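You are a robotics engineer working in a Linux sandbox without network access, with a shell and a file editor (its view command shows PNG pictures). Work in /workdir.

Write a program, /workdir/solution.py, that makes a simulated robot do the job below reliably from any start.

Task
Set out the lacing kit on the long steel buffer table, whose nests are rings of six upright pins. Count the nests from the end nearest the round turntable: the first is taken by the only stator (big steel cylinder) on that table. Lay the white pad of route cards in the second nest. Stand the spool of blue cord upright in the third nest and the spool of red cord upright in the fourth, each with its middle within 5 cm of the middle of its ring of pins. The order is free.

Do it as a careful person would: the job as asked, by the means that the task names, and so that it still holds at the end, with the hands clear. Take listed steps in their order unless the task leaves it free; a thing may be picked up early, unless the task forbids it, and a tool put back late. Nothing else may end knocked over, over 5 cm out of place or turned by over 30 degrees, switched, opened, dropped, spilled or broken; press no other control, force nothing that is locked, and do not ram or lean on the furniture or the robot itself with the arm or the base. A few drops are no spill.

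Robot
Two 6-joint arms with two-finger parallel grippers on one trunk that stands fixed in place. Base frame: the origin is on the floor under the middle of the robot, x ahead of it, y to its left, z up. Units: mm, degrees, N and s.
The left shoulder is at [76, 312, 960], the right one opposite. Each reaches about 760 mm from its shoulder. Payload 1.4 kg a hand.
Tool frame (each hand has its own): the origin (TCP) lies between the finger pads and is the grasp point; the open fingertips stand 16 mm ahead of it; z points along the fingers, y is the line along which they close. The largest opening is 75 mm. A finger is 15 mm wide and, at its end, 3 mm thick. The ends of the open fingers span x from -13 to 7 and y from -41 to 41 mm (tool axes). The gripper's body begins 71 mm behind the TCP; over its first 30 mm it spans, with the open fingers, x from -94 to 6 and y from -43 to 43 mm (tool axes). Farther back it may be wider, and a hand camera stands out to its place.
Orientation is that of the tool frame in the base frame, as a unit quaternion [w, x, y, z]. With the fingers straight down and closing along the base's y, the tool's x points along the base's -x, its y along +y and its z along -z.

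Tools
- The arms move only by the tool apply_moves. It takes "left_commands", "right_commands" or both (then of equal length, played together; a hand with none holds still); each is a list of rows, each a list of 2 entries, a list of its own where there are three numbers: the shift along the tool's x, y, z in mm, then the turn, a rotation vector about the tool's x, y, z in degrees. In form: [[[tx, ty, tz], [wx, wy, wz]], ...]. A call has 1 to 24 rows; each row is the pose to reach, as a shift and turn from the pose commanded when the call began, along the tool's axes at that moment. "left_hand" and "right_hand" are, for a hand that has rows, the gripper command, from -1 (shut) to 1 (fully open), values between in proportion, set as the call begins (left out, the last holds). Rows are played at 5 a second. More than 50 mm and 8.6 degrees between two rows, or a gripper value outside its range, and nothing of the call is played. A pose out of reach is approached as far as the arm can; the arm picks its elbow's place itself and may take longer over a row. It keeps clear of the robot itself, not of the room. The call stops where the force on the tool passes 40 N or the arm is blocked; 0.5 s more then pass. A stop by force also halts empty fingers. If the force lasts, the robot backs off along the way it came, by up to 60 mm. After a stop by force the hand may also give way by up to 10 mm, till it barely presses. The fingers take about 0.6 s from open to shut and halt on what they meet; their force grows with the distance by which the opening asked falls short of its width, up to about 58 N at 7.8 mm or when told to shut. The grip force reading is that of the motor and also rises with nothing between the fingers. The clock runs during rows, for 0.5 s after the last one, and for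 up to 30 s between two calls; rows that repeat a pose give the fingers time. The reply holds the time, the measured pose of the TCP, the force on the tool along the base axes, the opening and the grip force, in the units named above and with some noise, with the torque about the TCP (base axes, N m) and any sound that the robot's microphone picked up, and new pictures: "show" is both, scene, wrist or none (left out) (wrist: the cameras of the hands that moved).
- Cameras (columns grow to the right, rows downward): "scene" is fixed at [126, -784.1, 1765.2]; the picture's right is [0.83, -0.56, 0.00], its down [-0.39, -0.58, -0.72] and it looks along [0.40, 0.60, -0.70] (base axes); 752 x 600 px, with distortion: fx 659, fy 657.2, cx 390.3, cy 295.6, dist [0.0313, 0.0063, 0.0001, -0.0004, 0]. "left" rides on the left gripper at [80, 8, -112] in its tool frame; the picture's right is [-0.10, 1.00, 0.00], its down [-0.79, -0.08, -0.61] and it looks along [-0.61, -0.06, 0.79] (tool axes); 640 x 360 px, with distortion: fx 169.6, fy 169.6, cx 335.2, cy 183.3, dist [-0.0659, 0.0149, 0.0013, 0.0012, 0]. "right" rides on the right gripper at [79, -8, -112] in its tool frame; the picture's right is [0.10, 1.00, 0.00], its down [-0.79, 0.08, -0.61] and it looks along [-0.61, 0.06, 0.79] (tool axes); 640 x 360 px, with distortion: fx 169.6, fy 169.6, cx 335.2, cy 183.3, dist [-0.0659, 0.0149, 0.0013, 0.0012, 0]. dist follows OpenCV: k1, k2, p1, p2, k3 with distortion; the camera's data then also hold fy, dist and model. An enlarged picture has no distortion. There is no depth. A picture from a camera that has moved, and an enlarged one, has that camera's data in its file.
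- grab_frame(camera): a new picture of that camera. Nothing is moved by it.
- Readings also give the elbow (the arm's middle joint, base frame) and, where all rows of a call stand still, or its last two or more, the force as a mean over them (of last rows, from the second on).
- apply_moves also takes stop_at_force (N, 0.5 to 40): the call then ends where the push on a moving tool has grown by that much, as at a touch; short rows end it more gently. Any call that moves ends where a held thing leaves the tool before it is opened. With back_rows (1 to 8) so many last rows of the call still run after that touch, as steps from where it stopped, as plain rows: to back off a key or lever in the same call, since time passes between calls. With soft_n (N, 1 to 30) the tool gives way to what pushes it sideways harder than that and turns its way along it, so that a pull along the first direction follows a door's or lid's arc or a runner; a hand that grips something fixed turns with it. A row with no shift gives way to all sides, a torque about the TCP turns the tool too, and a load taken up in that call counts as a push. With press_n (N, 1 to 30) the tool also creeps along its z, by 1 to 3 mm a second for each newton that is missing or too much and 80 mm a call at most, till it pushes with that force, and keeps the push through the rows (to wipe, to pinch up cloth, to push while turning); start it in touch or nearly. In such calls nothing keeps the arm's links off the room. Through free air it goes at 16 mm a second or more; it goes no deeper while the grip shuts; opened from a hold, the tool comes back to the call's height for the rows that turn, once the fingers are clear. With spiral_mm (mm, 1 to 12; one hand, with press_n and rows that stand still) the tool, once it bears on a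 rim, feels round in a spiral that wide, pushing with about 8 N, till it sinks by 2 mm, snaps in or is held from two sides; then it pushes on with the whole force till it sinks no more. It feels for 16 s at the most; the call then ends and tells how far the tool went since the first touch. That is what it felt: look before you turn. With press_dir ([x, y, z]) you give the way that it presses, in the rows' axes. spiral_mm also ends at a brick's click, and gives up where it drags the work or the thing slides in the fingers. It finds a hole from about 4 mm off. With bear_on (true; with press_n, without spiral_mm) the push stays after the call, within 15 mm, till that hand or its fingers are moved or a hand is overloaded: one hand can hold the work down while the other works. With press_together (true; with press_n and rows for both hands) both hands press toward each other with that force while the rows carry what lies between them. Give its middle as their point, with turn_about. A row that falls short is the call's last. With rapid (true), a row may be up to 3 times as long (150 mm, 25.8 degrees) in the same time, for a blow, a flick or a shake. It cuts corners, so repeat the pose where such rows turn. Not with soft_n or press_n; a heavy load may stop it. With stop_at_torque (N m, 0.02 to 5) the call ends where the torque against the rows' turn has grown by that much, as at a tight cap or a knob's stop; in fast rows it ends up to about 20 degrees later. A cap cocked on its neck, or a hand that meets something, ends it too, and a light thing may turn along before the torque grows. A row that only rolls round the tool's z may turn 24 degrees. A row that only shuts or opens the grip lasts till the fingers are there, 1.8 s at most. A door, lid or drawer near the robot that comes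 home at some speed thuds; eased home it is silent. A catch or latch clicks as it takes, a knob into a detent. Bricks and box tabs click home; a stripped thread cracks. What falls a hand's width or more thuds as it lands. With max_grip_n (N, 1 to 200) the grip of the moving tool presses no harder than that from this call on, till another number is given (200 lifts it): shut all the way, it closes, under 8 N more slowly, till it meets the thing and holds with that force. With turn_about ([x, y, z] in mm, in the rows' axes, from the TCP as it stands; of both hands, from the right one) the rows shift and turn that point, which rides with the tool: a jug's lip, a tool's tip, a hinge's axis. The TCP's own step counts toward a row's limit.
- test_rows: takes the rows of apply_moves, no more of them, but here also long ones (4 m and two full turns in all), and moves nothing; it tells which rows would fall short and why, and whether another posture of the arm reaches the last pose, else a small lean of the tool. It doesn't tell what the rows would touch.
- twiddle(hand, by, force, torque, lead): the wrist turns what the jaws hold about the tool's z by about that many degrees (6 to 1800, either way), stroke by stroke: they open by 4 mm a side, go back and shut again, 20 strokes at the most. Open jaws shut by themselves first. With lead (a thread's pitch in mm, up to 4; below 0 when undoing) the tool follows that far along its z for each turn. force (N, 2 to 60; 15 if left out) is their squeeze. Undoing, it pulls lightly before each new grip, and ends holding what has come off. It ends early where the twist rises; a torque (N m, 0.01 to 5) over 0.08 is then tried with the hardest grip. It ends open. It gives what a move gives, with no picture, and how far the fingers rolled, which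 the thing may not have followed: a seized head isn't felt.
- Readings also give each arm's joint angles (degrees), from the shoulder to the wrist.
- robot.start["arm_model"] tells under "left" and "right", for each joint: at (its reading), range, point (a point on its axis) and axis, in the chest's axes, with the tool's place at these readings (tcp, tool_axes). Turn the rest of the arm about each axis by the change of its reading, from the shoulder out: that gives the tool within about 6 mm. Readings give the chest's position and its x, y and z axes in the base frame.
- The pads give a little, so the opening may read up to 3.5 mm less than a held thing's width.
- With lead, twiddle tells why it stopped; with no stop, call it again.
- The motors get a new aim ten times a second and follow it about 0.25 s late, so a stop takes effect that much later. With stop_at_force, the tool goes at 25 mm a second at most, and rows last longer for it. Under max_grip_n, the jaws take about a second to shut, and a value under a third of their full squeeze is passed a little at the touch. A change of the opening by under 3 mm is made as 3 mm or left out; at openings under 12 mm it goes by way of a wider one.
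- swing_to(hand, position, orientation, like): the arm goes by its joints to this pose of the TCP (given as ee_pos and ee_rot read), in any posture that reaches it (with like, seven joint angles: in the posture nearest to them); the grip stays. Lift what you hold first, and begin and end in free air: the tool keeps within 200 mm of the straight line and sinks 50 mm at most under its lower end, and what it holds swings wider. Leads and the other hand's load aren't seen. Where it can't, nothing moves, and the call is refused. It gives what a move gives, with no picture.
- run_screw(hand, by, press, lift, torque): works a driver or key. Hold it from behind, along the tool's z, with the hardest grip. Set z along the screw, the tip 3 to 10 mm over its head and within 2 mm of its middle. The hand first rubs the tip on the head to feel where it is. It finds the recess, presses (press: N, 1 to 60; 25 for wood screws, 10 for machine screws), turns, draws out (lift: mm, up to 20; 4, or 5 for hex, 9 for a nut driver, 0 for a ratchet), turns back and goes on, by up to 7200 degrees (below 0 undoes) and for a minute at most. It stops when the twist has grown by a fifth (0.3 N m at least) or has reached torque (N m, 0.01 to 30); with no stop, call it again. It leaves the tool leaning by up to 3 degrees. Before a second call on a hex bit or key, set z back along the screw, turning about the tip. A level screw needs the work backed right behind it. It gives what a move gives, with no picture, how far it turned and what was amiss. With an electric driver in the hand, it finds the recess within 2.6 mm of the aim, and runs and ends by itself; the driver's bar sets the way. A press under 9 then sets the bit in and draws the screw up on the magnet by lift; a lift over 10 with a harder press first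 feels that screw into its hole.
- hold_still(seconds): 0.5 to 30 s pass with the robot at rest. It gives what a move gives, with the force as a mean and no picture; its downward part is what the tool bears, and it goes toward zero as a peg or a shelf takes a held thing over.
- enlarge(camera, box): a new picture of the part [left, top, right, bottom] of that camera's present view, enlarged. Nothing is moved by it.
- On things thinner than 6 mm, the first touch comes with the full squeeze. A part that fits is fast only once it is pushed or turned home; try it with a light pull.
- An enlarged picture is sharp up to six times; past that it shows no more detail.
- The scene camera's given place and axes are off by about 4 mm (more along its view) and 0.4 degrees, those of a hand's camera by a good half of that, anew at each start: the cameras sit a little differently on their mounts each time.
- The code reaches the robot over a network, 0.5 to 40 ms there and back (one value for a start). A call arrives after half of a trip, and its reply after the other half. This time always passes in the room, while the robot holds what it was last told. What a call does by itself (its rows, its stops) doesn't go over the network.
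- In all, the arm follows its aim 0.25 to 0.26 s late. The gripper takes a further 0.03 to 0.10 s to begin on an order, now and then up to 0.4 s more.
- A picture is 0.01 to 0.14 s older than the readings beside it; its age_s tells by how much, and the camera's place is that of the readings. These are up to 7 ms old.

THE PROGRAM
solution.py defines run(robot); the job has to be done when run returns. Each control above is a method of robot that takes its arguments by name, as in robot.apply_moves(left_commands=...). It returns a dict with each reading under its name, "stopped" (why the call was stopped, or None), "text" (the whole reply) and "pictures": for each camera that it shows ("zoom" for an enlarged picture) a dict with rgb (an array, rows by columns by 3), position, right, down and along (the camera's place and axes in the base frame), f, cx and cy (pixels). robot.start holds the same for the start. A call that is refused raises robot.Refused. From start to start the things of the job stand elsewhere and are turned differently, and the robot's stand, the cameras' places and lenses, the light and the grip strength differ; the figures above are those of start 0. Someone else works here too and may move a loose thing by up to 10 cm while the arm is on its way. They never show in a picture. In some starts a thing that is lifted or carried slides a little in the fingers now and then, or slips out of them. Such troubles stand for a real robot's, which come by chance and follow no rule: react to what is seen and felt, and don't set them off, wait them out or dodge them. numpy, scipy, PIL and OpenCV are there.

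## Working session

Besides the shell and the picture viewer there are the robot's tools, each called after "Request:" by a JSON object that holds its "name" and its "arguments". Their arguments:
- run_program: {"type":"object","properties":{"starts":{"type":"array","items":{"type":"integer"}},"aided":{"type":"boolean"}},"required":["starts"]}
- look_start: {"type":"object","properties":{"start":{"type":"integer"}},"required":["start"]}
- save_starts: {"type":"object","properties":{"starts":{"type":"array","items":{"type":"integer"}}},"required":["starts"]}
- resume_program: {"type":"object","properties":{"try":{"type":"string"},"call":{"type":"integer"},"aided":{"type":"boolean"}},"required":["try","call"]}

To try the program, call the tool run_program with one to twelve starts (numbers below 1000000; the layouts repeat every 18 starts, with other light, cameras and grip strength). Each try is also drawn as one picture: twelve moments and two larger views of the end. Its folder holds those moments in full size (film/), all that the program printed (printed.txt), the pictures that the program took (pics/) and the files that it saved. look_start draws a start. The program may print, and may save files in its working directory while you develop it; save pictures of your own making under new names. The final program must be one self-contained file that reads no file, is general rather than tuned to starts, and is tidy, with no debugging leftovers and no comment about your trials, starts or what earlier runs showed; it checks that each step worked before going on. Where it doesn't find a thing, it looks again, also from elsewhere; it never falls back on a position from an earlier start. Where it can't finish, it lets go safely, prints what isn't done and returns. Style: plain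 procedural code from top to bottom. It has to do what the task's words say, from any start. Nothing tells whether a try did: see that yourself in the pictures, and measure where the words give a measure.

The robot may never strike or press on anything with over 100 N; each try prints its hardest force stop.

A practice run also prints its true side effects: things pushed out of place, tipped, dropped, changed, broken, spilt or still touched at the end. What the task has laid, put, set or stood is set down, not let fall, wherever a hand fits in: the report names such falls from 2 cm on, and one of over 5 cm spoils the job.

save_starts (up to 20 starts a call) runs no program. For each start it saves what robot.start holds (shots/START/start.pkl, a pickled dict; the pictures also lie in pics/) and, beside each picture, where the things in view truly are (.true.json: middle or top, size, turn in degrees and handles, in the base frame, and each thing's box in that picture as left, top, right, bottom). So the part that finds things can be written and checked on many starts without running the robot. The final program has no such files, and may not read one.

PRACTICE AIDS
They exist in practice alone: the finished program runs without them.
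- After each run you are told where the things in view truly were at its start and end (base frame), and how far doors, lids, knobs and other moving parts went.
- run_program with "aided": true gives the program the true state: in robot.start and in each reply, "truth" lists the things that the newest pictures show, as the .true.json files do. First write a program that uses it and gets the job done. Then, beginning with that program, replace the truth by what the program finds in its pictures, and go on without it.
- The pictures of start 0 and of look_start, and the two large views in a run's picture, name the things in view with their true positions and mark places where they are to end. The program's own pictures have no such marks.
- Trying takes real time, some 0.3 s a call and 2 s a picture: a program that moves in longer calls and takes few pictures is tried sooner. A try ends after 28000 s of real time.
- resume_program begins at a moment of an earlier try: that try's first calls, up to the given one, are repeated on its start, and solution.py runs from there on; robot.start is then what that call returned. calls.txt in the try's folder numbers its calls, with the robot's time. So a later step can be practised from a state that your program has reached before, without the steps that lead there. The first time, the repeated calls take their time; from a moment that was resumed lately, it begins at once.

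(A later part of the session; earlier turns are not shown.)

```bash
cd /workdir; ls; wc -l src/*; cat src/a_base.py
```

```text
build.sh
devlib.py
hv.pkl
mont.py
o1.txt
o2.txt
off.py
pics
runs
shots
solution.py
src
start0
t1.py
t10.py
t11.py
t12.py
t2.py
t3.py
t4.py
t5.py
t6.py
t7.py
t8.py
t9.py
tables.pkl
   484 src/a_base.py
   282 src/b_arm.py
   375 src/c_task.py
    59 src/core0.py
    31 src/dbg.py
    31 src/e1.py
    62 src/e2.py
    61 src/e3.py
   163 src/k1.py
  1141 src/main.py
   286 src/v1.py
    37 src/v2.py
  3012 total
"""Sets out the lacing kit on the buffer table: red spool to nest 4, blue spool to nest 3, pad to nest 2.

The table is found by its rings of pins. The same pins tell, in each picture of a hand camera, where that
hand truly is. Poses are 4 x 4 matrices; lengths are in mm and angles in degrees.
"""
from functools import partial
from types import SimpleNamespace

import cv2
import numpy as np
from scipy.spatial.transform import Rotation

UP = np.array([0.0, 0.0, 1.0])

# The table's frame has its origin on the top, in the middle of nest 1; the other nests follow along -y.
TABLE_Z, TABLE_HALF, NEST_PITCH = 1000.0, 134.0, 305.0
RING = np.array([[116.7, 21.1], [79.3, -87.6], [-30.5, -114.1], [-93.2, -72.7], [-118.4, 4.3], [-59.3, 102.7],
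                 [50.1, 107.9]])
PIN_HEIGHT = 60.0
PIN_SIDES = [(10.2, 4), (10.2, 9), (10.2, 14), (5.7, 28), (5.7, 35), (5.7, 42), (5.5, 49), (4.4, 56)]
PIN_ARCS = [(10.2, 0, [-40, 0, 40]), (10.2, 17, [-40, 0, 40]), (10.2, 18, [-125, 125]), (3.6, 60, [0, 150, 210])]
STATOR_RADIUS, STATOR_BODY, STATOR_TOP, WINDING_RADIUS = 107.5, 167.0, 205.0, 89.0

# A spool's frame has its origin in the middle of its foot, the pad's in its very middle with x along its length.
SPOOL_RADIUS, SPOOL_HEIGHT, CORD_RADIUS, FLANGE = 35.0, 78.0, 30.0, 4.0
PAD_HALF = np.array([74.0, 52.5, 4.75])
NEST_OF = {"red": 4, "blue": 3, "pad": 2}

SIDE = {"left": 1, "right": -1}
WRIST = np.array([-44.4, 0.0, -166.2])
UPPER_ARM, FOREARM, FOREARM_SET, WRIST_LINK = 264.0, 252.3, 13.76, 74.0
JOINT_LOW = np.array([-140, -88, FOREARM_SET + 10, -88, -88, -118])
JOINT_HIGH = np.array([140, 118, 175, 88, 88, 118])
FULL_OPENING = 75.0


# ---------------------------------------------------------------- Geometry

def dot(a, b):
    return (a * b).sum(-1, keepdims=True)


def size(vectors):
    return np.linalg.norm(vectors, axis=-1)


def unit(vectors):
    return vectors / (size(vectors)[..., None] + 1e-9)


def grid(*ranges):
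    return np.stack(np.meshgrid(*ranges, indexing="ij"), -1).reshape(-1, len(ranges)).astype(float)


def pose(rotation=np.eye(3), position=(0, 0, 0)):
    T = np.zeros(np.broadcast_shapes(np.shape(rotation)[:-2], np.shape(position)[:-1]) + (4, 4))
    T[..., :3, :3], T[..., :3, 3], T[..., 3, 3] = rotation, position, 1
    return T


def turn(degrees):
    degrees = np.array(degrees, float)
    return Rotation.from_rotvec(degrees.reshape(-1, 3), degrees=True).as_matrix().reshape(degrees.shape + (3,))


def facing(azimuth, pitch, roll=0):
    """A tool that points along the azimuth, pitched down from level; with no roll its camera is underneath."""
    angles = np.stack(np.broadcast_arrays(azimuth, np.add(pitch, 90), roll), -1)
    return Rotation.from_euler("ZYZ", angles.reshape(-1, 3), degrees=True).as_matrix().reshape(angles.shape + (3,))


def azimuth_of(vectors):
    return np.degrees(np.arctan2(vectors[..., 1], vectors[..., 0]))


def tilt_of(T):
    return np.degrees(np.arccos(np.clip(T[..., 2, 2], -1, 1)))


def carry(T, points):
    """Points given in the frame T, in the frame that T is given in. Many frames give one set of points each."""
    points = np.asarray(points, float) @ np.swapaxes(T[..., :3, :3], -1, -2)
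    return points + (T[..., None, :3, 3] if points.ndim == T.ndim else T[..., :3, 3])


def local(T, points):
    return carry(np.linalg.inv(T), points)


def difference(A, B):
    """The shift and the turn, along the base's axes, that lead from the poses A to the poses B."""
    R = B[..., :3, :3] @ np.swapaxes(A[..., :3, :3], -1, -2)
    spin = Rotation.from_matrix(R.reshape(-1, 3, 3)).as_rotvec(degrees=True).reshape(R.shape[:-1])
    return np.concatenate([B[..., :3, 3] - A[..., :3, 3], spin], -1)


def moved(T, step):
    return pose(turn(step[..., 3:]) @ T[..., :3, :3], T[..., :3, 3] + step[..., :3])


def shifted(T, shift):
    return pose(T[..., :3, :3], T[..., :3, 3] + shift)


def nudged(T, step, pivot):
    """T turned by step[3:] about the pivot, then shifted by step[:3]."""
    R = turn(step[3:])
    return pose(R, pivot - R @ pivot + step[:3]) @ T


def between(A, B, count):
    shares = np.arange(1, count + 1)[:, None] / count
    return moved(A[..., None, :, :], difference(A, B)[..., None, :] * shares)


def circle(radius, z, count):
    a = np.arange(count) * 2 * np.pi / count
    return np.column_stack([radius * np.cos(a), radius * np.sin(a), np.full(count, z)])


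def nest(number):
    return np.array([0, NEST_PITCH * (1 - number), 0])


def pins(nests):
    return np.array([nest(number) + [x, y, 0] for number in nests for x, y in RING])


# ---------------------------------------------------------------- Pictures and outlines

def camera_pose(picture):
    return pose(np.column_stack([picture["right"], picture["down"], picture["along"]]), picture["position"])


def as_view(picture, camera):
    return SimpleNamespace(rgb=np.asarray(picture["rgb"], np.float32), pose=camera, eye=camera[:3, 3],
                           focal=np.array([picture["f"], picture.get("fy", picture["f"])]),
                           centre=np.array([picture["cx"], picture["cy"]]), dist=picture.get("dist", np.zeros(5)))


def project(view, points):
    ray = (points - view.eye) @ view.pose[:3, :3]
    depth = np.maximum(ray[..., 2], 1e-3)
    x, y = np.clip(ray[..., 0] / depth, -9, 9), np.clip(ray[..., 1] / depth, -9, 9)
    k1, k2, p1, p2, k3 = view.dist
    r = x * x + y * y
    gain = 1 + r * (k1 + r * (k2 + r * k3))
    pixels = np.stack([x * gain + 2 * p1 * x * y + p2 * (r + 2 * x * x),
                       y * gain + 2 * p2 * x * y + p1 * (r + 2 * y * y)], -1) * view.focal + view.centre
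    pixels[(ray[..., 2] < 10) | (r > 5)] = -1000
    return pixels


def in_frame(view, pixels, margin=2):
    return np.all((pixels > margin) & (pixels < np.array(view.rgb.shape[1::-1]) - 1 - margin), -1)


def sample(image, pixels):
    flat = np.asarray(pixels, np.float32).reshape(-1, 2)
    padded = np.vstack([flat, np.zeros((-len(flat) % 1024, 2), np.float32)]).reshape(-1, 1024, 2)
    values = cv2.remap(image, padded, None, cv2.INTER_LINEAR).reshape(-1, *image.shape[2:])
    return values[:len(flat)].reshape(pixels.shape[:-1] + image.shape[2:])


def blur(image, sigma):
    return cv2.GaussianBlur(image, (0, 0), sigma)


def lightness(view):
    return np.log(blur(view.rgb.mean(2), 1.5) + 10)


def gradient(image):
    sharp = blur(image, 0.8) - blur(image, 3.2)
    return np.dstack([cv2.Sobel(sharp, cv2.CV_32F, 1, 0), cv2.Sobel(sharp, cv2.CV_32F, 0, 1)]) / 8


def grey_gradient(view):
    return gradient(np.log(view.rgb.mean(2) + 40)) / 0.02


def edge_field(grad):
    """Per pixel: how clear an edge is there (0 to 1), as a vector at twice the angle of its normal."""
    gx, gy = grad[..., 0], grad[..., 1]
    return np.dstack([gx * gx - gy * gy, 2 * gx * gy]) / (gx * gx + gy * gy + 1)[..., None]


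def normals(view, points, tangents):
    pixels = project(view, points)
    along = unit(project(view, points + tangents) - pixels)
    return pixels, np.stack([along[..., 1], -along[..., 0]], -1)


def edge_match(field, pixels, normal):
    value = sample(field, pixels)
    nx, ny = normal[..., 0], normal[..., 1]
    return value[..., 0] * (nx * nx - ny * ny) + value[..., 1] * 2 * nx * ny


def joined(parts):
    return np.vstack([points for points, _ in parts]), np.vstack([tangents for _, tangents in parts])


def round_outline(centre, eye, sides, arcs):
    """Points and tangents on the outline of an upright round thing as seen from eye.
    sides: (radius, height); arcs: (radius, height, angles from the side that faces the eye)."""
    to_eye = (eye - centre)[:2]
    front = np.arctan2(to_eye[1], to_eye[0])
    points, tangents = [], []
    for radius, z in sides:
        for sign in (-1, 1):
            a = front + sign * np.arccos(radius / max(size(to_eye), radius))
            points.append([radius * np.cos(a), radius * np.sin(a), z])
            tangents.append([0, 0, sign])
    for radius, z, angles in arcs:
        for a in front + np.radians(angles):
            points.append([radius * np.cos(a), radius * np.sin(a), z])
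            tangents.append([-np.sin(a), np.cos(a), 0])
    return centre + np.array(points), np.array(tangents, float)


def search_outline(view, field, outline, T, pivot, sigma, blurs, count=3000, keep=40):
    """Poses near T, best first, at which the outline covers the most edges; a coarse-to-fine random search.
    sigma is how far each of the six freedoms (shift, and turn about the pivot) is expected to be off."""
    points, tangents = outline(local(T, view.eye))
    points = carry(T, points)
    pixels, normal = normals(view, points, tangents @ T[:3, :3].T)
    shown = in_frame(view, pixels, -2 * blurs[0])
    if shown.sum() < 12:
        return [T]
    rng = np.random.default_rng(0)
    points, pixels, normal, sigma = points[shown], pixels[shown], normal[shown], np.array(sigma, float)
    slope = np.hstack([dot(project(view, carry(nudged(np.eye(4), 0.01 * step, pivot), points)) - pixels, normal)
                       for step in np.diag(sigma)]).clip(-1, 1) / 0.01
    steps, spread = np.zeros((1, 6)), np.eye(6)
    for width in blurs:
        steps = steps[np.arange(count) % len(steps)]
        steps[keep:] += rng.standard_normal((count - keep, 6)) @ spread.T
        some = rng.permutation(len(points))[:250]
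        tried = carry(pose(turn(steps[:, 3:] * sigma[3:]), pivot + steps[:, :3] * sigma[:3]), (points[some] - pivot)[None])
        score = edge_match(blur(field, width), project(view, tried), normal[some]).mean(1) - 0.002 * size(steps) ** 2
        metric = slope.T @ slope / len(slope) / width ** 2 + np.eye(6)
        kept = []
        for i in np.argsort(-score)[:10 * keep]:
            apart = steps[kept] - steps[i]
            if len(kept) < keep and np.all(dot(apart @ metric, apart) > 0.7):
                kept.append(i)
        steps, spread = steps[kept], 0.5 * np.linalg.cholesky(np.linalg.inv(metric))
    return [nudged(T, step * sigma, pivot) for step in steps]


def outline_misses(view, points, target, normal, T):
    return dot(project(view, carry(T, points)) - target, normal)[:, 0]


def fit_outline(view, grad, outline, T, pivot, sigma, reaches, signed=False):
    """The pose near T at which the outline lies on the picture's edges, which are sought within each of the
    reaches (pixels) in turn; and for each point of the outline how well an edge bears it out (0 to 1)."""
    step, sigma, start = np.zeros(6), np.array(sigma, float), T
    for reach in reaches:
        points, tangents = outline(local(T, view.eye))
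        pixels, normal = normals(view, carry(T, points), tangents @ T[:3, :3].T)
        offsets = np.linspace(-1.5, 1.5, 49) * (reach + 1)
        values = sample(grad, pixels[:, None] + offsets[:, None] * normal[:, None])
        across = dot(values, normal[:, None])[..., 0]
        across = np.maximum(across, 0) if signed else np.abs(across)
        peak = (across >= np.roll(across, 1, 1)) & (across > np.roll(across, -1, 1))
        clear = peak * (across ** 2 / (size(values) ** 2 + 1)) ** 2
        best = (clear * across ** 0.3 * np.exp(-0.5 * (offsets / reach) ** 2))[:, 1:-1].argmax(1) + 1
        weight = clear[np.arange(len(best)), best] * in_frame(view, pixels)
        misses = partial(outline_misses, view, points, pixels + offsets[best, None] * normal, normal)
        for _ in range(3):
            miss = misses(nudged(start, step, pivot))
            slope = np.column_stack([misses(nudged(start, step + 0.01 * e, pivot)) - miss for e in np.eye(6)]) / 0.01
            w = weight * (np.abs(slope).max(1) < 500) / (1 + (2 * miss / reach) ** 2) / (2 * reach) ** 2
            step = step - np.linalg.solve(slope.T @ (slope * w[:, None]) + np.diag(sigma ** -2),
                                          slope.T @ (w * miss) + step / sigma ** 2)
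        T = nudged(start, step, pivot)
    return T, weight * np.exp(-0.5 * (misses(T) / reaches[-1]) ** 2)


def hidden_by(view, T, balls):
    """The pixels that are covered by these balls, given in the frame T."""
    mask = np.zeros(view.rgb.shape[:2], np.uint8)
    directions = unit(np.random.default_rng(0).standard_normal((60, 3)))
    for ball in balls:
        pixels = project(view, carry(T, ball[:3] + ball[3] * directions))
        if pixels.min() > -1000:
            cv2.fillConvexPoly(mask, cv2.convexHull(pixels.astype(np.int32)), 1)
    return cv2.morphologyEx(mask, cv2.MORPH_CLOSE, np.ones((15, 15))) > 0


# ---------------------------------------------------------------- Finding the table

def pins_outline(feet, eye):
    return joined([round_outline(foot, eye, PIN_SIDES, PIN_ARCS) for foot in feet])


def table_outline(eye):
    """The pins near the eye that the stator doesn't hide, the stator, and the table's front edge."""
    feet = pins(range(1, 6))
    sight = (feet - eye)[:, :2]
    nearest = eye[:2] + sight * np.clip(-dot(sight, eye[:2]) / dot(sight, sight), 0, 1)
    feet = feet[(size(nearest) > STATOR_RADIUS + 3) & (size(feet - eye) < 480)]
    stator = round_outline(np.zeros(3), eye, [(STATOR_RADIUS, z) for z in range(65, 165, 8)],
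                           [(STATOR_RADIUS, STATOR_BODY, range(-60, 61, 6))])
    edge = grid([-TABLE_HALF], eye[1] + np.arange(-300, 301, 12), [0])
    return joined([round_outline(foot, eye, PIN_SIDES, PIN_ARCS) for foot in feet]
                  + [stator, (edge, np.tile([0, 1, 0], (len(edge), 1)))])


def pin_likeness(view, field, feet):
    """How much the picture looks as if a lone pin stood at each of these places."""
    side = unit(np.cross(UP, view.eye - feet))
    busy, soft = blur(size(field), 1.5), blur(field, 1.0)
    _, normal = normals(view, feet + 30 * UP, UP)
    total = 0
    for radius, z in PIN_SIDES[::2] + PIN_SIDES[-1:]:
        for sign in (-1, 1):
            total += edge_match(soft, project(view, feet + sign * radius * side + z * UP), normal)
            total -= sample(busy, project(view, feet + sign * (radius + 14) * side + z * UP))
    return np.maximum(total / 10, 0).astype(np.float32)


def stator_likeness(view, field, T):
    """How much the picture looks as if a stator stood at T: a steel cylinder under a pale ring of winding."""
    eye = local(T, view.eye)
    points, tangents = round_outline(np.zeros(3), eye, [(STATOR_RADIUS, z) for z in range(40, 165, 15)],
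                                     [(STATOR_RADIUS, STATOR_BODY, range(-85, 90, 5))])
    edges = edge_match(blur(field, 1.2), *normals(view, carry(T, points), tangents @ T[:3, :3].T)).mean()
    light, ring = lightness(view), circle(WINDING_RADIUS, STATOR_TOP - 13, 60)
    across = 19 * unit(np.cross(np.cross(UP, ring), ring - eye))
    middle, *flanks = (project(view, carry(T, ring + k * across)) for k in (0, -1, 1))
    contrast = sum(np.tanh((sample(light, middle) - sample(light, flank)) / 0.3) * in_frame(view, flank)
                   for flank in flanks)
    return edges + (contrast * in_frame(view, middle)).mean() / 2


def find_table(view):
    """The table's frame in a view of the scene, or None. The row of pin rings is found first, then the
    ring that holds the stator."""
    grad = grey_gradient(view)
    field = edge_field(grad)
    step, xs, ys = 3.0, np.arange(100, 1050, 3.0), np.arange(-1300, 1100, 3.0)
    likeness = pin_likeness(view, field, grid(xs, ys, [TABLE_Z])).reshape(len(xs), len(ys))
    likeness = blur(cv2.dilate(likeness, np.ones((2, 2))), 0.8).T.copy()
    origins = grid(np.arange(330, 800, step), np.arange(0, NEST_PITCH, step), [TABLE_Z])
    guesses = []
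    for yaw in np.arange(-20, 20.1, 0.5):
        spots = origins[:, None] + pins(range(5)) @ turn(yaw * UP).T
        score = sample(likeness, (spots[..., :2] - [xs[0], ys[0]]) / step).sum(1)
        guesses.append((score.max(), pose(turn(yaw * UP), origins[score.argmax()])))
    T = max(guesses, key=lambda guess: guess[0])[1]

    feet, sigma = pins(range(-2, 7)), [8, 8, 8, 0.4, 0.4, 0.6]
    seen = sample(likeness, (carry(T, feet)[:, :2] - [xs[0], ys[0]]) / step).reshape(-1, len(RING))
    clearest = pins(np.argsort(-np.median(seen, 1))[:3] - 2)
    outline, pivot = partial(pins_outline, clearest), carry(T, clearest).mean(0)
    T = search_outline(view, field, outline, T, pivot, sigma, [2, 1.5, 1, 0.7, 0.7], 1500, 20)[0]
    T, _ = fit_outline(view, grad, outline, T, pivot, sigma, [1.5, 1, 0.7])

    _, support = fit_outline(view, grad, partial(pins_outline, feet), T, pivot, np.full(6, 1e-3), [0.7])
    shown = in_frame(view, project(view, carry(T, feet + 30 * UP)), 12)
    per_pin = support.reshape(len(feet), -1).mean(1)
    evidence = ((per_pin - 0.6 * np.percentile(per_pin[shown], 85)) * shown).reshape(-1, len(RING)).sum(1)
    firsts = [T @ pose(position=nest(number)) for number in range(-2, 4)]
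    T = firsts[np.argmax([stator_likeness(view, field, first) + 0.3 * evidence[i + 1:].sum()
                          for i, first in enumerate(firsts)])]
    T, support = fit_outline(view, grad, partial(pins_outline, pins(range(2, 6))), T, carry(T, nest(3)), sigma,
                             [1.5, 1, 0.7])
    return T if support.sum() > 100 else None


def fit_table(view, grad, table, pivot, sigma):
    """Where the table appears to be in a hand camera's view, near where it should be, or None."""
    found = search_outline(view, edge_field(grad), table_outline, table, pivot, sigma, [8, 6, 4, 3, 2, 1.5, 1, 1])
    fits = [fit_outline(view, grad, table_outline, T, pivot, sigma, [2, 1.5, 1]) for T in found[:3]]
    T, support = max(fits, key=lambda fit: fit[1].sum())
    return T if support.sum() > 65 else None


# ---------------------------------------------------------------- Finding the spools and the pad

def cord_colour(view, colour):
    """Per pixel: how clearly it has the colour of this cord (0 to 1)."""
    rgb = blur(view.rgb, 0.7)
    rgb = rgb / np.median((rgb[::4, ::4] + 1) / (rgb[::4, ::4, 1:2] + 1), (0, 1))
    own, rest = (rgb[..., 0], rgb[..., 2]) if colour == "red" else (rgb[..., 2], rgb[..., 0])
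    return np.clip(((own - np.maximum(rgb[..., 1], rest)) / (own + 15) - 0.17) / 0.15, 0, 1)


def cord_cover(view, cord, T):
    """How well the patch of cord colour in the picture is that of a spool at each of the poses T (up to 1)."""
    eye = local(T, view.eye)
    top = np.clip(72 - 8 * (eye[:, 2:] - SPOOL_HEIGHT) / size(eye[:, None, :2]), 15, 72)
    inside = grid([CORD_RADIUS], [-55, -20, 20, 55], [0.1, 0.5, 0.9])
    around = np.vstack([grid([36], [-90, 90], [15, 45]), grid([28], [-40, 0, 40], [SPOOL_HEIGHT]),
                        grid([34], [-40, 0, 40], [2])])
    cover = 0
    for sign, spots, z in ((1, inside, 6 + inside[:, 2] * (top - 6)), (-1, around, around[:, 2])):
        a = np.radians(azimuth_of(eye)[:, None] + spots[:, 1])
        points = np.stack(np.broadcast_arrays(spots[:, 0] * np.cos(a), spots[:, 0] * np.sin(a), z), -1)
        cover += sign * sample(cord, project(view, carry(T, points))).mean(1)
    return cover


def spool_outline(eye):
    slope = (eye[2] - SPOOL_HEIGHT) / size(eye[:2])
    sides = [(CORD_RADIUS - 0.3, z) for z in np.linspace(12, max(68 - 18 * max(slope, 0), 13), 16)]
    sides += [(SPOOL_RADIUS, z) for z in (2, 75, 76, 77)]
    arcs = [(SPOOL_RADIUS, 0, range(-84, 85, 12)), (SPOOL_RADIUS, SPOOL_HEIGHT - FLANGE, range(-84, 85, 12)),
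            (SPOOL_RADIUS, SPOOL_HEIGHT, range(96, 265, 8) if slope > 0 else range(-84, 85, 8))]
    return round_outline(np.zeros(3), eye, sides, arcs)


def fit_spool(view, T, pivot, sigma):
    grad = grey_gradient(view)
    T = search_outline(view, edge_field(grad), spool_outline, T, pivot, sigma, [3, 2, 1.5, 1, 0.7], 600, 12)[0]
    T, support = fit_outline(view, grad, spool_outline, T, pivot, sigma, [1.5, 1])
    return T, support.mean()


def find_spool(view, table, colour):
    """The pose of the spool of this colour where it is seen standing on the table, or None."""
    cord = cord_colour(view, colour)
    places = table @ pose(position=grid(np.arange(-135, 136, 3), np.arange(-1300, 0, 3), [0]))
    cover = cord_cover(view, cord, places)
    T = pose(table[:3, :3], np.median(places[cover > cover.max() - 0.03, :3, 3], 0))
    T, support = fit_spool(view, T, T[:3, 3], [5, 5, 0.01, 0.01, 0.01, 0.01])
    return T, support, cord_cover(view, cord, T[None])[0]


def pad_rim(count):
    """Points round the pad's edge, and the outward direction at each."""
    points, outward = [], []
    for out in np.array([[1, 0, 0], [0, 1, 0], [-1, 0, 0], [0, -1, 0]]):
        points += [(out + share * np.cross(UP, out)) * PAD_HALF for share in np.linspace(-0.88, 0.88, count)]
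        outward += [out] * count
    return np.array(points), np.array(outward, float)


def pad_outline(eye, count=20):
    rim, outward = pad_rim(count)
    eye = eye[..., None, :]
    return rim - np.sign(dot(eye - rim, outward) * eye[..., 2:]) * PAD_HALF * UP, np.cross(UP, outward)


def pad_likeness(view, field, T):
    """How much the picture looks as if the pad lay at each of the poses T: pale, plain and with sharp edges."""
    points, tangents = pad_outline(local(T, view.eye), 5)
    rim, outward = pad_rim(5)
    light = lightness(view)
    pixels, normal = normals(view, carry(T, points), tangents @ np.swapaxes(T[:, :3, :3], 1, 2))
    inside = sample(light, project(view, carry(T, (0.7 * rim + PAD_HALF * UP)[None])))
    outside = sample(light, project(view, carry(T, points + 10 * outward)))
    likeness = edge_match(blur(field, 2), pixels, normal) + 0.3 * np.tanh((inside - outside) / 0.2)
    return (likeness * in_frame(view, pixels)).mean(1) - 0.5 * inside.std(1)


def fit_pad(view, grad, T, sigma):
    T = search_outline(view, edge_field(grad), pad_outline, T, T[:3, 3], sigma, [3, 2, 1.5, 1, 0.7], 1000, 15)[0]
    T, support = fit_outline(view, grad, pad_outline, T, T[:3, 3], sigma, [1.5, 1])
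    return T, support.mean()


def find_pad(view, table, xs, ys, z):
    """The pad's pose where it is seen lying flat at this height with its middle among these places, or None."""
    grad = grey_gradient(view)
    field = edge_field(grad)
    places = grid(xs, ys, [z + PAD_HALF[2]])
    tries = []
    for yaw in range(0, 180, 6):
        T = table @ pose(turn(yaw * UP), places)
        likeness = pad_likeness(view, field, T)
        tries.append((likeness.max(), T[likeness.argmax()]))
    fits = [fit_pad(view, grad, T, [8, 8, 1.5, 0.5, 0.5, 5]) for _, T in sorted(tries, key=lambda entry: -entry[0])[:3]]
    T, support = max(fits, key=lambda fit: fit[1])
    return T if support > 0.55 and pad_likeness(view, field, T[None])[0] > 0.5 else None


def finger_outline(eye):
    """The inner edges of the fully open fingers, in the tool frame."""
    edges = np.array([[0.75 * z - 17, sign * FULL_OPENING / 2, z] for sign in (-1, 1) for z in range(12, -28, -2)])
    return edges, np.tile([0.6, 0, 0.8], (len(edges), 1))
```

```bash
cd /workdir; cat src/b_arm.py
```

```text
# ---------------------------------------------------------------- The arms' reach and room

def arm_base(hand):
    return np.array([60.0, 300.0 * SIDE[hand], 960.0])


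def arm_posture(hand, T):
    """For tool poses T: the six joint angles, and the places of the shoulder, the elbow and the two wrist joints."""
    wrist = T[..., :3, 3] + T[..., :3, :3] @ WRIST
    out = unit((wrist - arm_base(hand)) * [1, 1, 0])
    side = np.cross(UP, out)
    swing = np.arcsin(np.clip(dot(T[..., :3, 2], side), -1, 1))
    link = unit(T[..., :3, 2] - np.sin(swing) * side)
    shoulder, knuckle = arm_base(hand) + 20 * out, wrist - WRIST_LINK * link
    span = knuckle - shoulder
    bend = np.arccos(np.clip((dot(span, span) - UPPER_ARM ** 2 - FOREARM ** 2) / (2 * UPPER_ARM * FOREARM), -1, 1))
    lean = np.arctan2(dot(span, out), dot(span, UP))
    lean -= np.arctan2(FOREARM * np.sin(bend), UPPER_ARM + FOREARM * np.cos(bend))
    elbow = shoulder + UPPER_ARM * (np.sin(lean) * out + np.cos(lean) * UP)
    bend += np.radians(FOREARM_SET)
    nod = (np.arctan2(dot(link, out), dot(link, UP)) - lean - bend + np.pi) % (2 * np.pi) - np.pi
    axis = np.cross(side, link)
    roll = np.arctan2(-dot(T[..., :3, 1], axis), dot(T[..., :3, 0], axis))
    angles = np.concatenate([np.arctan2(out[..., 1:2], out[..., :1]), lean, bend, nod, swing, roll], -1)
    return np.degrees(angles), (shoulder, elbow, knuckle, wrist)


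def gripper_balls(hand, opening):
    """The gripper with its camera, as rows of x, y, z and radius in the tool frame; the camera comes first."""
    balls = [[83, 8 * SIDE[hand], -116, 22], [45, 4 * SIDE[hand], -130, 14], [10, 0, -130, 14]]
    balls += [[-44, 0, z, 34] for z in (-110, -140)]
    balls += [[x, y, -86, 19] for x in (-78, -44, -10) for y in (-27, 0, 27)]
    for z, width, count in ((13, 13, 2), (2, 21, 2), (-12, 31, 2), (-28, 43, 3), (-46, 60, 3), (-62, 95, 4)):
        radius = 2 + 0.16 * (16 - z)
        for x in np.linspace(5 - radius, 5 - width + radius, count):
            balls += [[x, sign * (opening / 2 + radius), z, radius + 1] for sign in (-1, 1)]
    return np.array(balls, float)


def thing_balls(name, T):
    """A spool or the pad at the pose T, as rows of x, y, z and radius."""
    if name == "pad":
        centres, radius = np.vstack([0.93 * pad_rim(6)[0], grid([-35, 0, 35], [-20, 20], [0])]), 9
    else:
        centres, radius = np.vstack([circle(24, z, 8) for z in (10, 39, 68)]), 13
    return np.column_stack([carry(T, centres), np.full(len(centres), radius)])


def column(place, radius, height):
    """An upright cylinder that stands at this place: x, y, radius, bottom and top."""
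    return [place[0], place[1], radius, place[2], place[2] + height]


def fixtures(table):
    """What stands on the table and isn't to be moved, and the robot's stand, as upright cylinders."""
    parts = [(nest(1), STATOR_RADIUS, STATOR_BODY), (nest(1), 103, STATOR_TOP), ([-88, 20, 0], 40, 310)]
    parts += [(foot, 7, PIN_HEIGHT) for foot in pins(range(1, 6))]
    parts += [(foot, 10.5, 18) for foot in pins(range(2, 5))]
    parts += [(nest(number) + [113, 128, 0], 24, 85) for number in range(1, 6)]
    parts += [(nest(5), 140, SPOOL_HEIGHT)]
    stand = [column([-60, y, 0], 190, 915) for y in (-300, 0, 300)] + [column([60, y, 0], 50, 1000) for y in (-300, 300)]
    return [column(carry(table, place), radius, height) for place, radius, height in parts] + stand


def obstacles(cell, but=None):
    """The fixtures and the loose things, but for one, as upright cylinders."""
    found = fixtures(cell.table)
    for name, T in cell.things.items():
        if T is None or name == but:
            continue
        if name != "pad" and tilt_of(T) < 10:
            found.append(column(T[:3, 3], SPOOL_RADIUS, SPOOL_HEIGHT))
        else:
            found += [column(ball[:3] - ball[3] * UP, ball[3] + 3, 2 * ball[3]) for ball in thing_balls(name, T)]
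    return found


def arm_columns(hand, T):
    _, (shoulder, elbow, knuckle, wrist) = arm_posture(hand, T)
    gripper = carry(T, [[-44, 0, -90], [-10, 0, -30], [50, 0, -116]])
    return [column(place - 60 * UP, 60, 120) for place in (shoulder, elbow, (elbow + knuckle) / 2, knuckle, wrist, *gripper)]


def corner(a, b):
    return np.hypot(np.maximum(a, 0), np.maximum(b, 0)) + np.minimum(np.maximum(a, b), 0)


def gaps(table, cylinders, points):
    """How far each point is from the table, from what lies behind it, and from the cylinders."""
    x, _, z = np.moveaxis(local(table, points), -1, 0)
    gap = np.minimum(corner(-TABLE_HALF - x, z), 175 - x).astype(np.float32)
    x, y, z = np.moveaxis(points, -1, 0).astype(np.float32)
    low, high = y.min() - 100, y.max() + 100
    for cx, cy, radius, bottom, top in np.array(cylinders, np.float32):
        if low - radius < cy < high + radius:
            gap = np.minimum(gap, corner(np.hypot(x - cx, y - cy) - radius, np.maximum(z - top, bottom - z)))
    return gap


def ease(hand, balls, table, cylinders, T):
    """How much room the arm has at the tool poses T, in mm; a joint near its limit counts as little room."""
    angles, (shoulder, elbow, knuckle, wrist) = arm_posture(hand, T)
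    centres = balls[:, :3] @ np.swapaxes(T[..., :3, :3], -1, -2) + T[..., None, :3, 3]
    links = np.stack([elbow + share * (knuckle - elbow) for share in (0, 0.25, 0.5, 0.75, 1)] + [wrist], -2)
    room = (gaps(table, cylinders, np.concatenate([centres, links], -2)) - np.r_[balls[:, 3], [45] * 6]).min(-1)
    offsets, upper = centres - shoulder[..., None, :], (elbow - shoulder)[..., None, :]
    own = size(offsets - upper * np.clip(dot(offsets, upper) / UPPER_ARM ** 2, 0, 1)) - balls[:, 3] - 35
    slack = np.minimum(angles - JOINT_LOW, JOINT_HIGH - angles).min(-1)
    stretch = np.maximum(size(knuckle - shoulder) - UPPER_ARM - FOREARM, 0)
    return np.minimum(np.minimum(room, own.min(-1)), 3 * slack - stretch)


def route_costs(start, vias, goal, room_at, count):
    """For routes by way of these poses: their length, weighted by how tight they are, and their least room."""
    ends = np.broadcast_to(np.array([start, goal]), (len(vias), 2, 4, 4))
    stops = np.concatenate([ends[:, :1], vias, ends[:, 1:]], 1)
    steps = difference(stops[:, :-1], stops[:, 1:])
    lengths = np.hypot(size(steps[..., :3]), 3 * size(steps[..., 3:]))
    room = room_at(between(stops[:, :-1], stops[:, 1:], count))
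    tightness = (np.maximum(35 - room, 0) / 8) ** 2 + 3 * np.maximum(8 - room, 0)
    return (lengths * (1 + tightness.mean(-1))).sum(1) + 20 * tightness.max((1, 2)), room.min((1, 2))


def plan_route(start, goal, room_at, tilt):
    """Poses that lead from start to goal by a short way with room to spare, or None. The tool may lean off
    the direct way by about tilt."""
    rng = np.random.default_rng(0)
    at_ends = min(room_at(start), room_at(goal))
    best = between(start, goal, 3)[None, :2]
    for spread in (1, 1, 0.6, 0.6, 0.4, 0.3, 0.2, 0.1, 0):
        least = route_costs(start, best[:1], goal, room_at, 30)[1][0]
        if least > 30 or spread == 0:
            break
        steps = rng.standard_normal((120, 2, 6)) * spread * [70, 70, 70, tilt, tilt, 15]
        steps[:len(best)] = 0
        vias = moved(best[np.arange(120) % len(best)], steps)
        best = vias[np.argsort(route_costs(start, vias, goal, room_at, 10)[0])[:5]]
    return [*best[0], goal] if least > min(at_ends - 3, 6) else None


# ---------------------------------------------------------------- Moving and looking

STILL = [[0, 0, 0], [0, 0, 0]]


def other(hand):
    return "left" if hand == "right" else "right"


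def note(cell, reply):
    for hand, arm in cell.arms.items():
        w, x, y, z = reply[hand + "_ee_rot"]
        arm.read = pose(Rotation.from_quat([x, y, z, w]).as_matrix(), reply[hand + "_ee_pos"])
        arm.width = reply[hand + "_gripper_width"]
    return reply


def tool(cell, hand):
    """The tool's true pose: its reading, corrected by what its camera last saw."""
    arm = cell.arms[hand]
    return shifted(arm.read @ pose(arm.twist), arm.offset)


def room_for(cell, hand):
    """A function that tells the room at poses of this hand as it is now, with what it holds."""
    arm = cell.arms[hand]
    balls = gripper_balls(hand, arm.width)
    if arm.load:
        balls = np.vstack([balls, thing_balls(arm.load, arm.in_hand)])
    cylinders = obstacles(cell, arm.load) + arm_columns(other(hand), tool(cell, other(hand)))
    return partial(ease, hand, balls, cell.table, cylinders)


def room_around(cell, hand, name, opening):
    """A function that tells the room at poses of this hand round a thing, which itself doesn't count."""
    return partial(ease, hand, gripper_balls(hand, opening), cell.table, obstacles(cell, name))


def follow(cell, hand, stops, pace=35, **options):
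    """Leads the tool in straight lines through these poses. False if it was stopped or fell short."""
    arm = cell.arms[hand]
    stops = [shifted(stop, -arm.offset) @ pose(arm.twist.T) for stop in stops]
    while stops:
        path = [arm.rest]
        while stops and len(path) <= 24:
            step = difference(path[-1], stops[0])
            count = int(max(size(step[:3]), 5 * size(step[3:])) / pace) + 1
            path += list(between(path[-1], stops[0], count))
            if len(path) <= 25:
                stops.pop(0)
        path = np.array(path[1:25])
        rows = [[T[:3, 3].tolist(), Rotation.from_matrix(T[:3, :3]).as_rotvec(degrees=True).tolist()]
                for T in np.linalg.inv(arm.rest) @ path]
        reply = note(cell, cell.robot.apply_moves(**{hand + "_commands": rows}, **options))
        miss = difference(path[-1], arm.read)
        if reply["stopped"] or size(miss[:3]) > 25 or size(miss[3:]) > 6:
            print(f"The {hand} arm stopped: {reply['stopped'] or 'it fell short'}")
            arm.rest = arm.read
            return False
        arm.rest = moved(path[-1], 0.5 * miss)
    return True


def settle(cell, hand, goal, tolerance, **options):
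    """Brings the tool to the goal within the tolerance along its own axes, as far as the joints' friction lets it."""
    for _ in range(5):
        if np.all(np.abs(local(goal, tool(cell, hand)[:3, 3])) < tolerance):
            break
        if not follow(cell, hand, [goal], 15, **options):
            return False
    return True


def travel(cell, hand, goal):
    arm = cell.arms[hand]
    route = plan_route(tool(cell, hand), goal, room_for(cell, hand), 0 if arm.load in ("red", "blue") else 12)
    if route is None:
        print(f"The {hand} arm has no free way to {goal[:3, 3].round()}")
        return False
    arm.parked = False
    return follow(cell, hand, route, 28 if arm.load else 35)


def set_opening(cell, hand, opening):
    note(cell, cell.robot.apply_moves(**{hand + "_commands": [STILL], hand + "_hand": 2 * opening / FULL_OPENING - 1}))
    return cell.arms[hand].width


def park(cell, hand):
    """Takes the hand back to the robot's side of the table."""
    arm = cell.arms[hand]
    if not arm.parked:
        rotation = facing(np.arange(20, 51, 10)[:, None] * SIDE[hand], [30, 45])
        poses = pose(rotation, arm_base(hand) + 270 * unit(rotation[..., 2] * [1, 1, 0]) + 170 * UP).reshape(-1, 4, 4)
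        arm.parked = travel(cell, hand, poses[room_for(cell, hand)(poses).argmax()])
    return arm.parked


def scene_view(cell):
    return as_view(cell.robot.grab_frame(camera="scene")["pictures"]["scene"], cell.scene_camera)


def hand_view(cell, hand):
    """A picture from the hand's camera, fitted to the table, by which the hand's true pose is brought up to
    date. None if the table can't be made out in it."""
    arm = cell.arms[hand]
    picture = note(cell, cell.robot.apply_moves(**{hand + "_commands": [STILL]}, show="wrist"))["pictures"][hand]
    view = as_view(picture, arm.mount)
    grad = grey_gradient(view)
    if arm.width > FULL_OPENING - 1 and not arm.load:
        fingers, support = fit_outline(view, grad, finger_outline, np.eye(4), np.zeros(3),
                                       [0.01, 2, 0.01, 0.01, 0.01, 0.01], [3, 2, 1])
        if support.mean() > 0.65:
            arm.mount_errors.append(fingers[1, 3])
    mount = shifted(arm.mount, [0, -np.median(arm.mount_errors or [0]), 0])

    T = tool(cell, hand)
    view = as_view(picture, T @ mount)
    balls = gripper_balls(hand, arm.width)[3:]
    if arm.load:
        balls = np.vstack([balls, thing_balls(arm.load, arm.in_hand)])
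    sigma = [6, 6, 6, 1.5, 1.5, 1.5] if arm.calibrated else [12, 12, 10, 3, 3, 3]
    table = fit_table(view, grad * ~hidden_by(view, T, balls)[..., None], cell.table, carry(T, WRIST / 2), sigma)
    if table is None:
        print(f"The {hand} camera can't make out the table")
        return None
    T = cell.table @ np.linalg.inv(table) @ T
    arm.twist, arm.offset, arm.calibrated = arm.read[:3, :3].T @ T[:3, :3], T[:3, 3] - arm.read[:3, 3], True
    return as_view(picture, T @ mount)


def lookout(cell, hand, place, height=1200):
    """Takes the hand to a roomy pose from which its camera sees this place; gives the view from there."""
    if not park(cell, other(hand)):
        return None
    offset, pitch, back = grid(range(-30, 31, 15), [35, 45], [100, 150, 200, 250, 300]).T
    rotation = facing(azimuth_of(place - arm_base(hand)) + offset, pitch)
    poses = pose(rotation, place * [1, 1, 0] + height * UP - back[:, None] * unit(rotation[..., 2] * [1, 1, 0]))
    merit = np.minimum(room_for(cell, hand)(poses), 55) - 0.1 * np.abs(offset) - 0.05 * back
    return hand_view(cell, hand) if travel(cell, hand, poses[merit.argmax()]) else None
```

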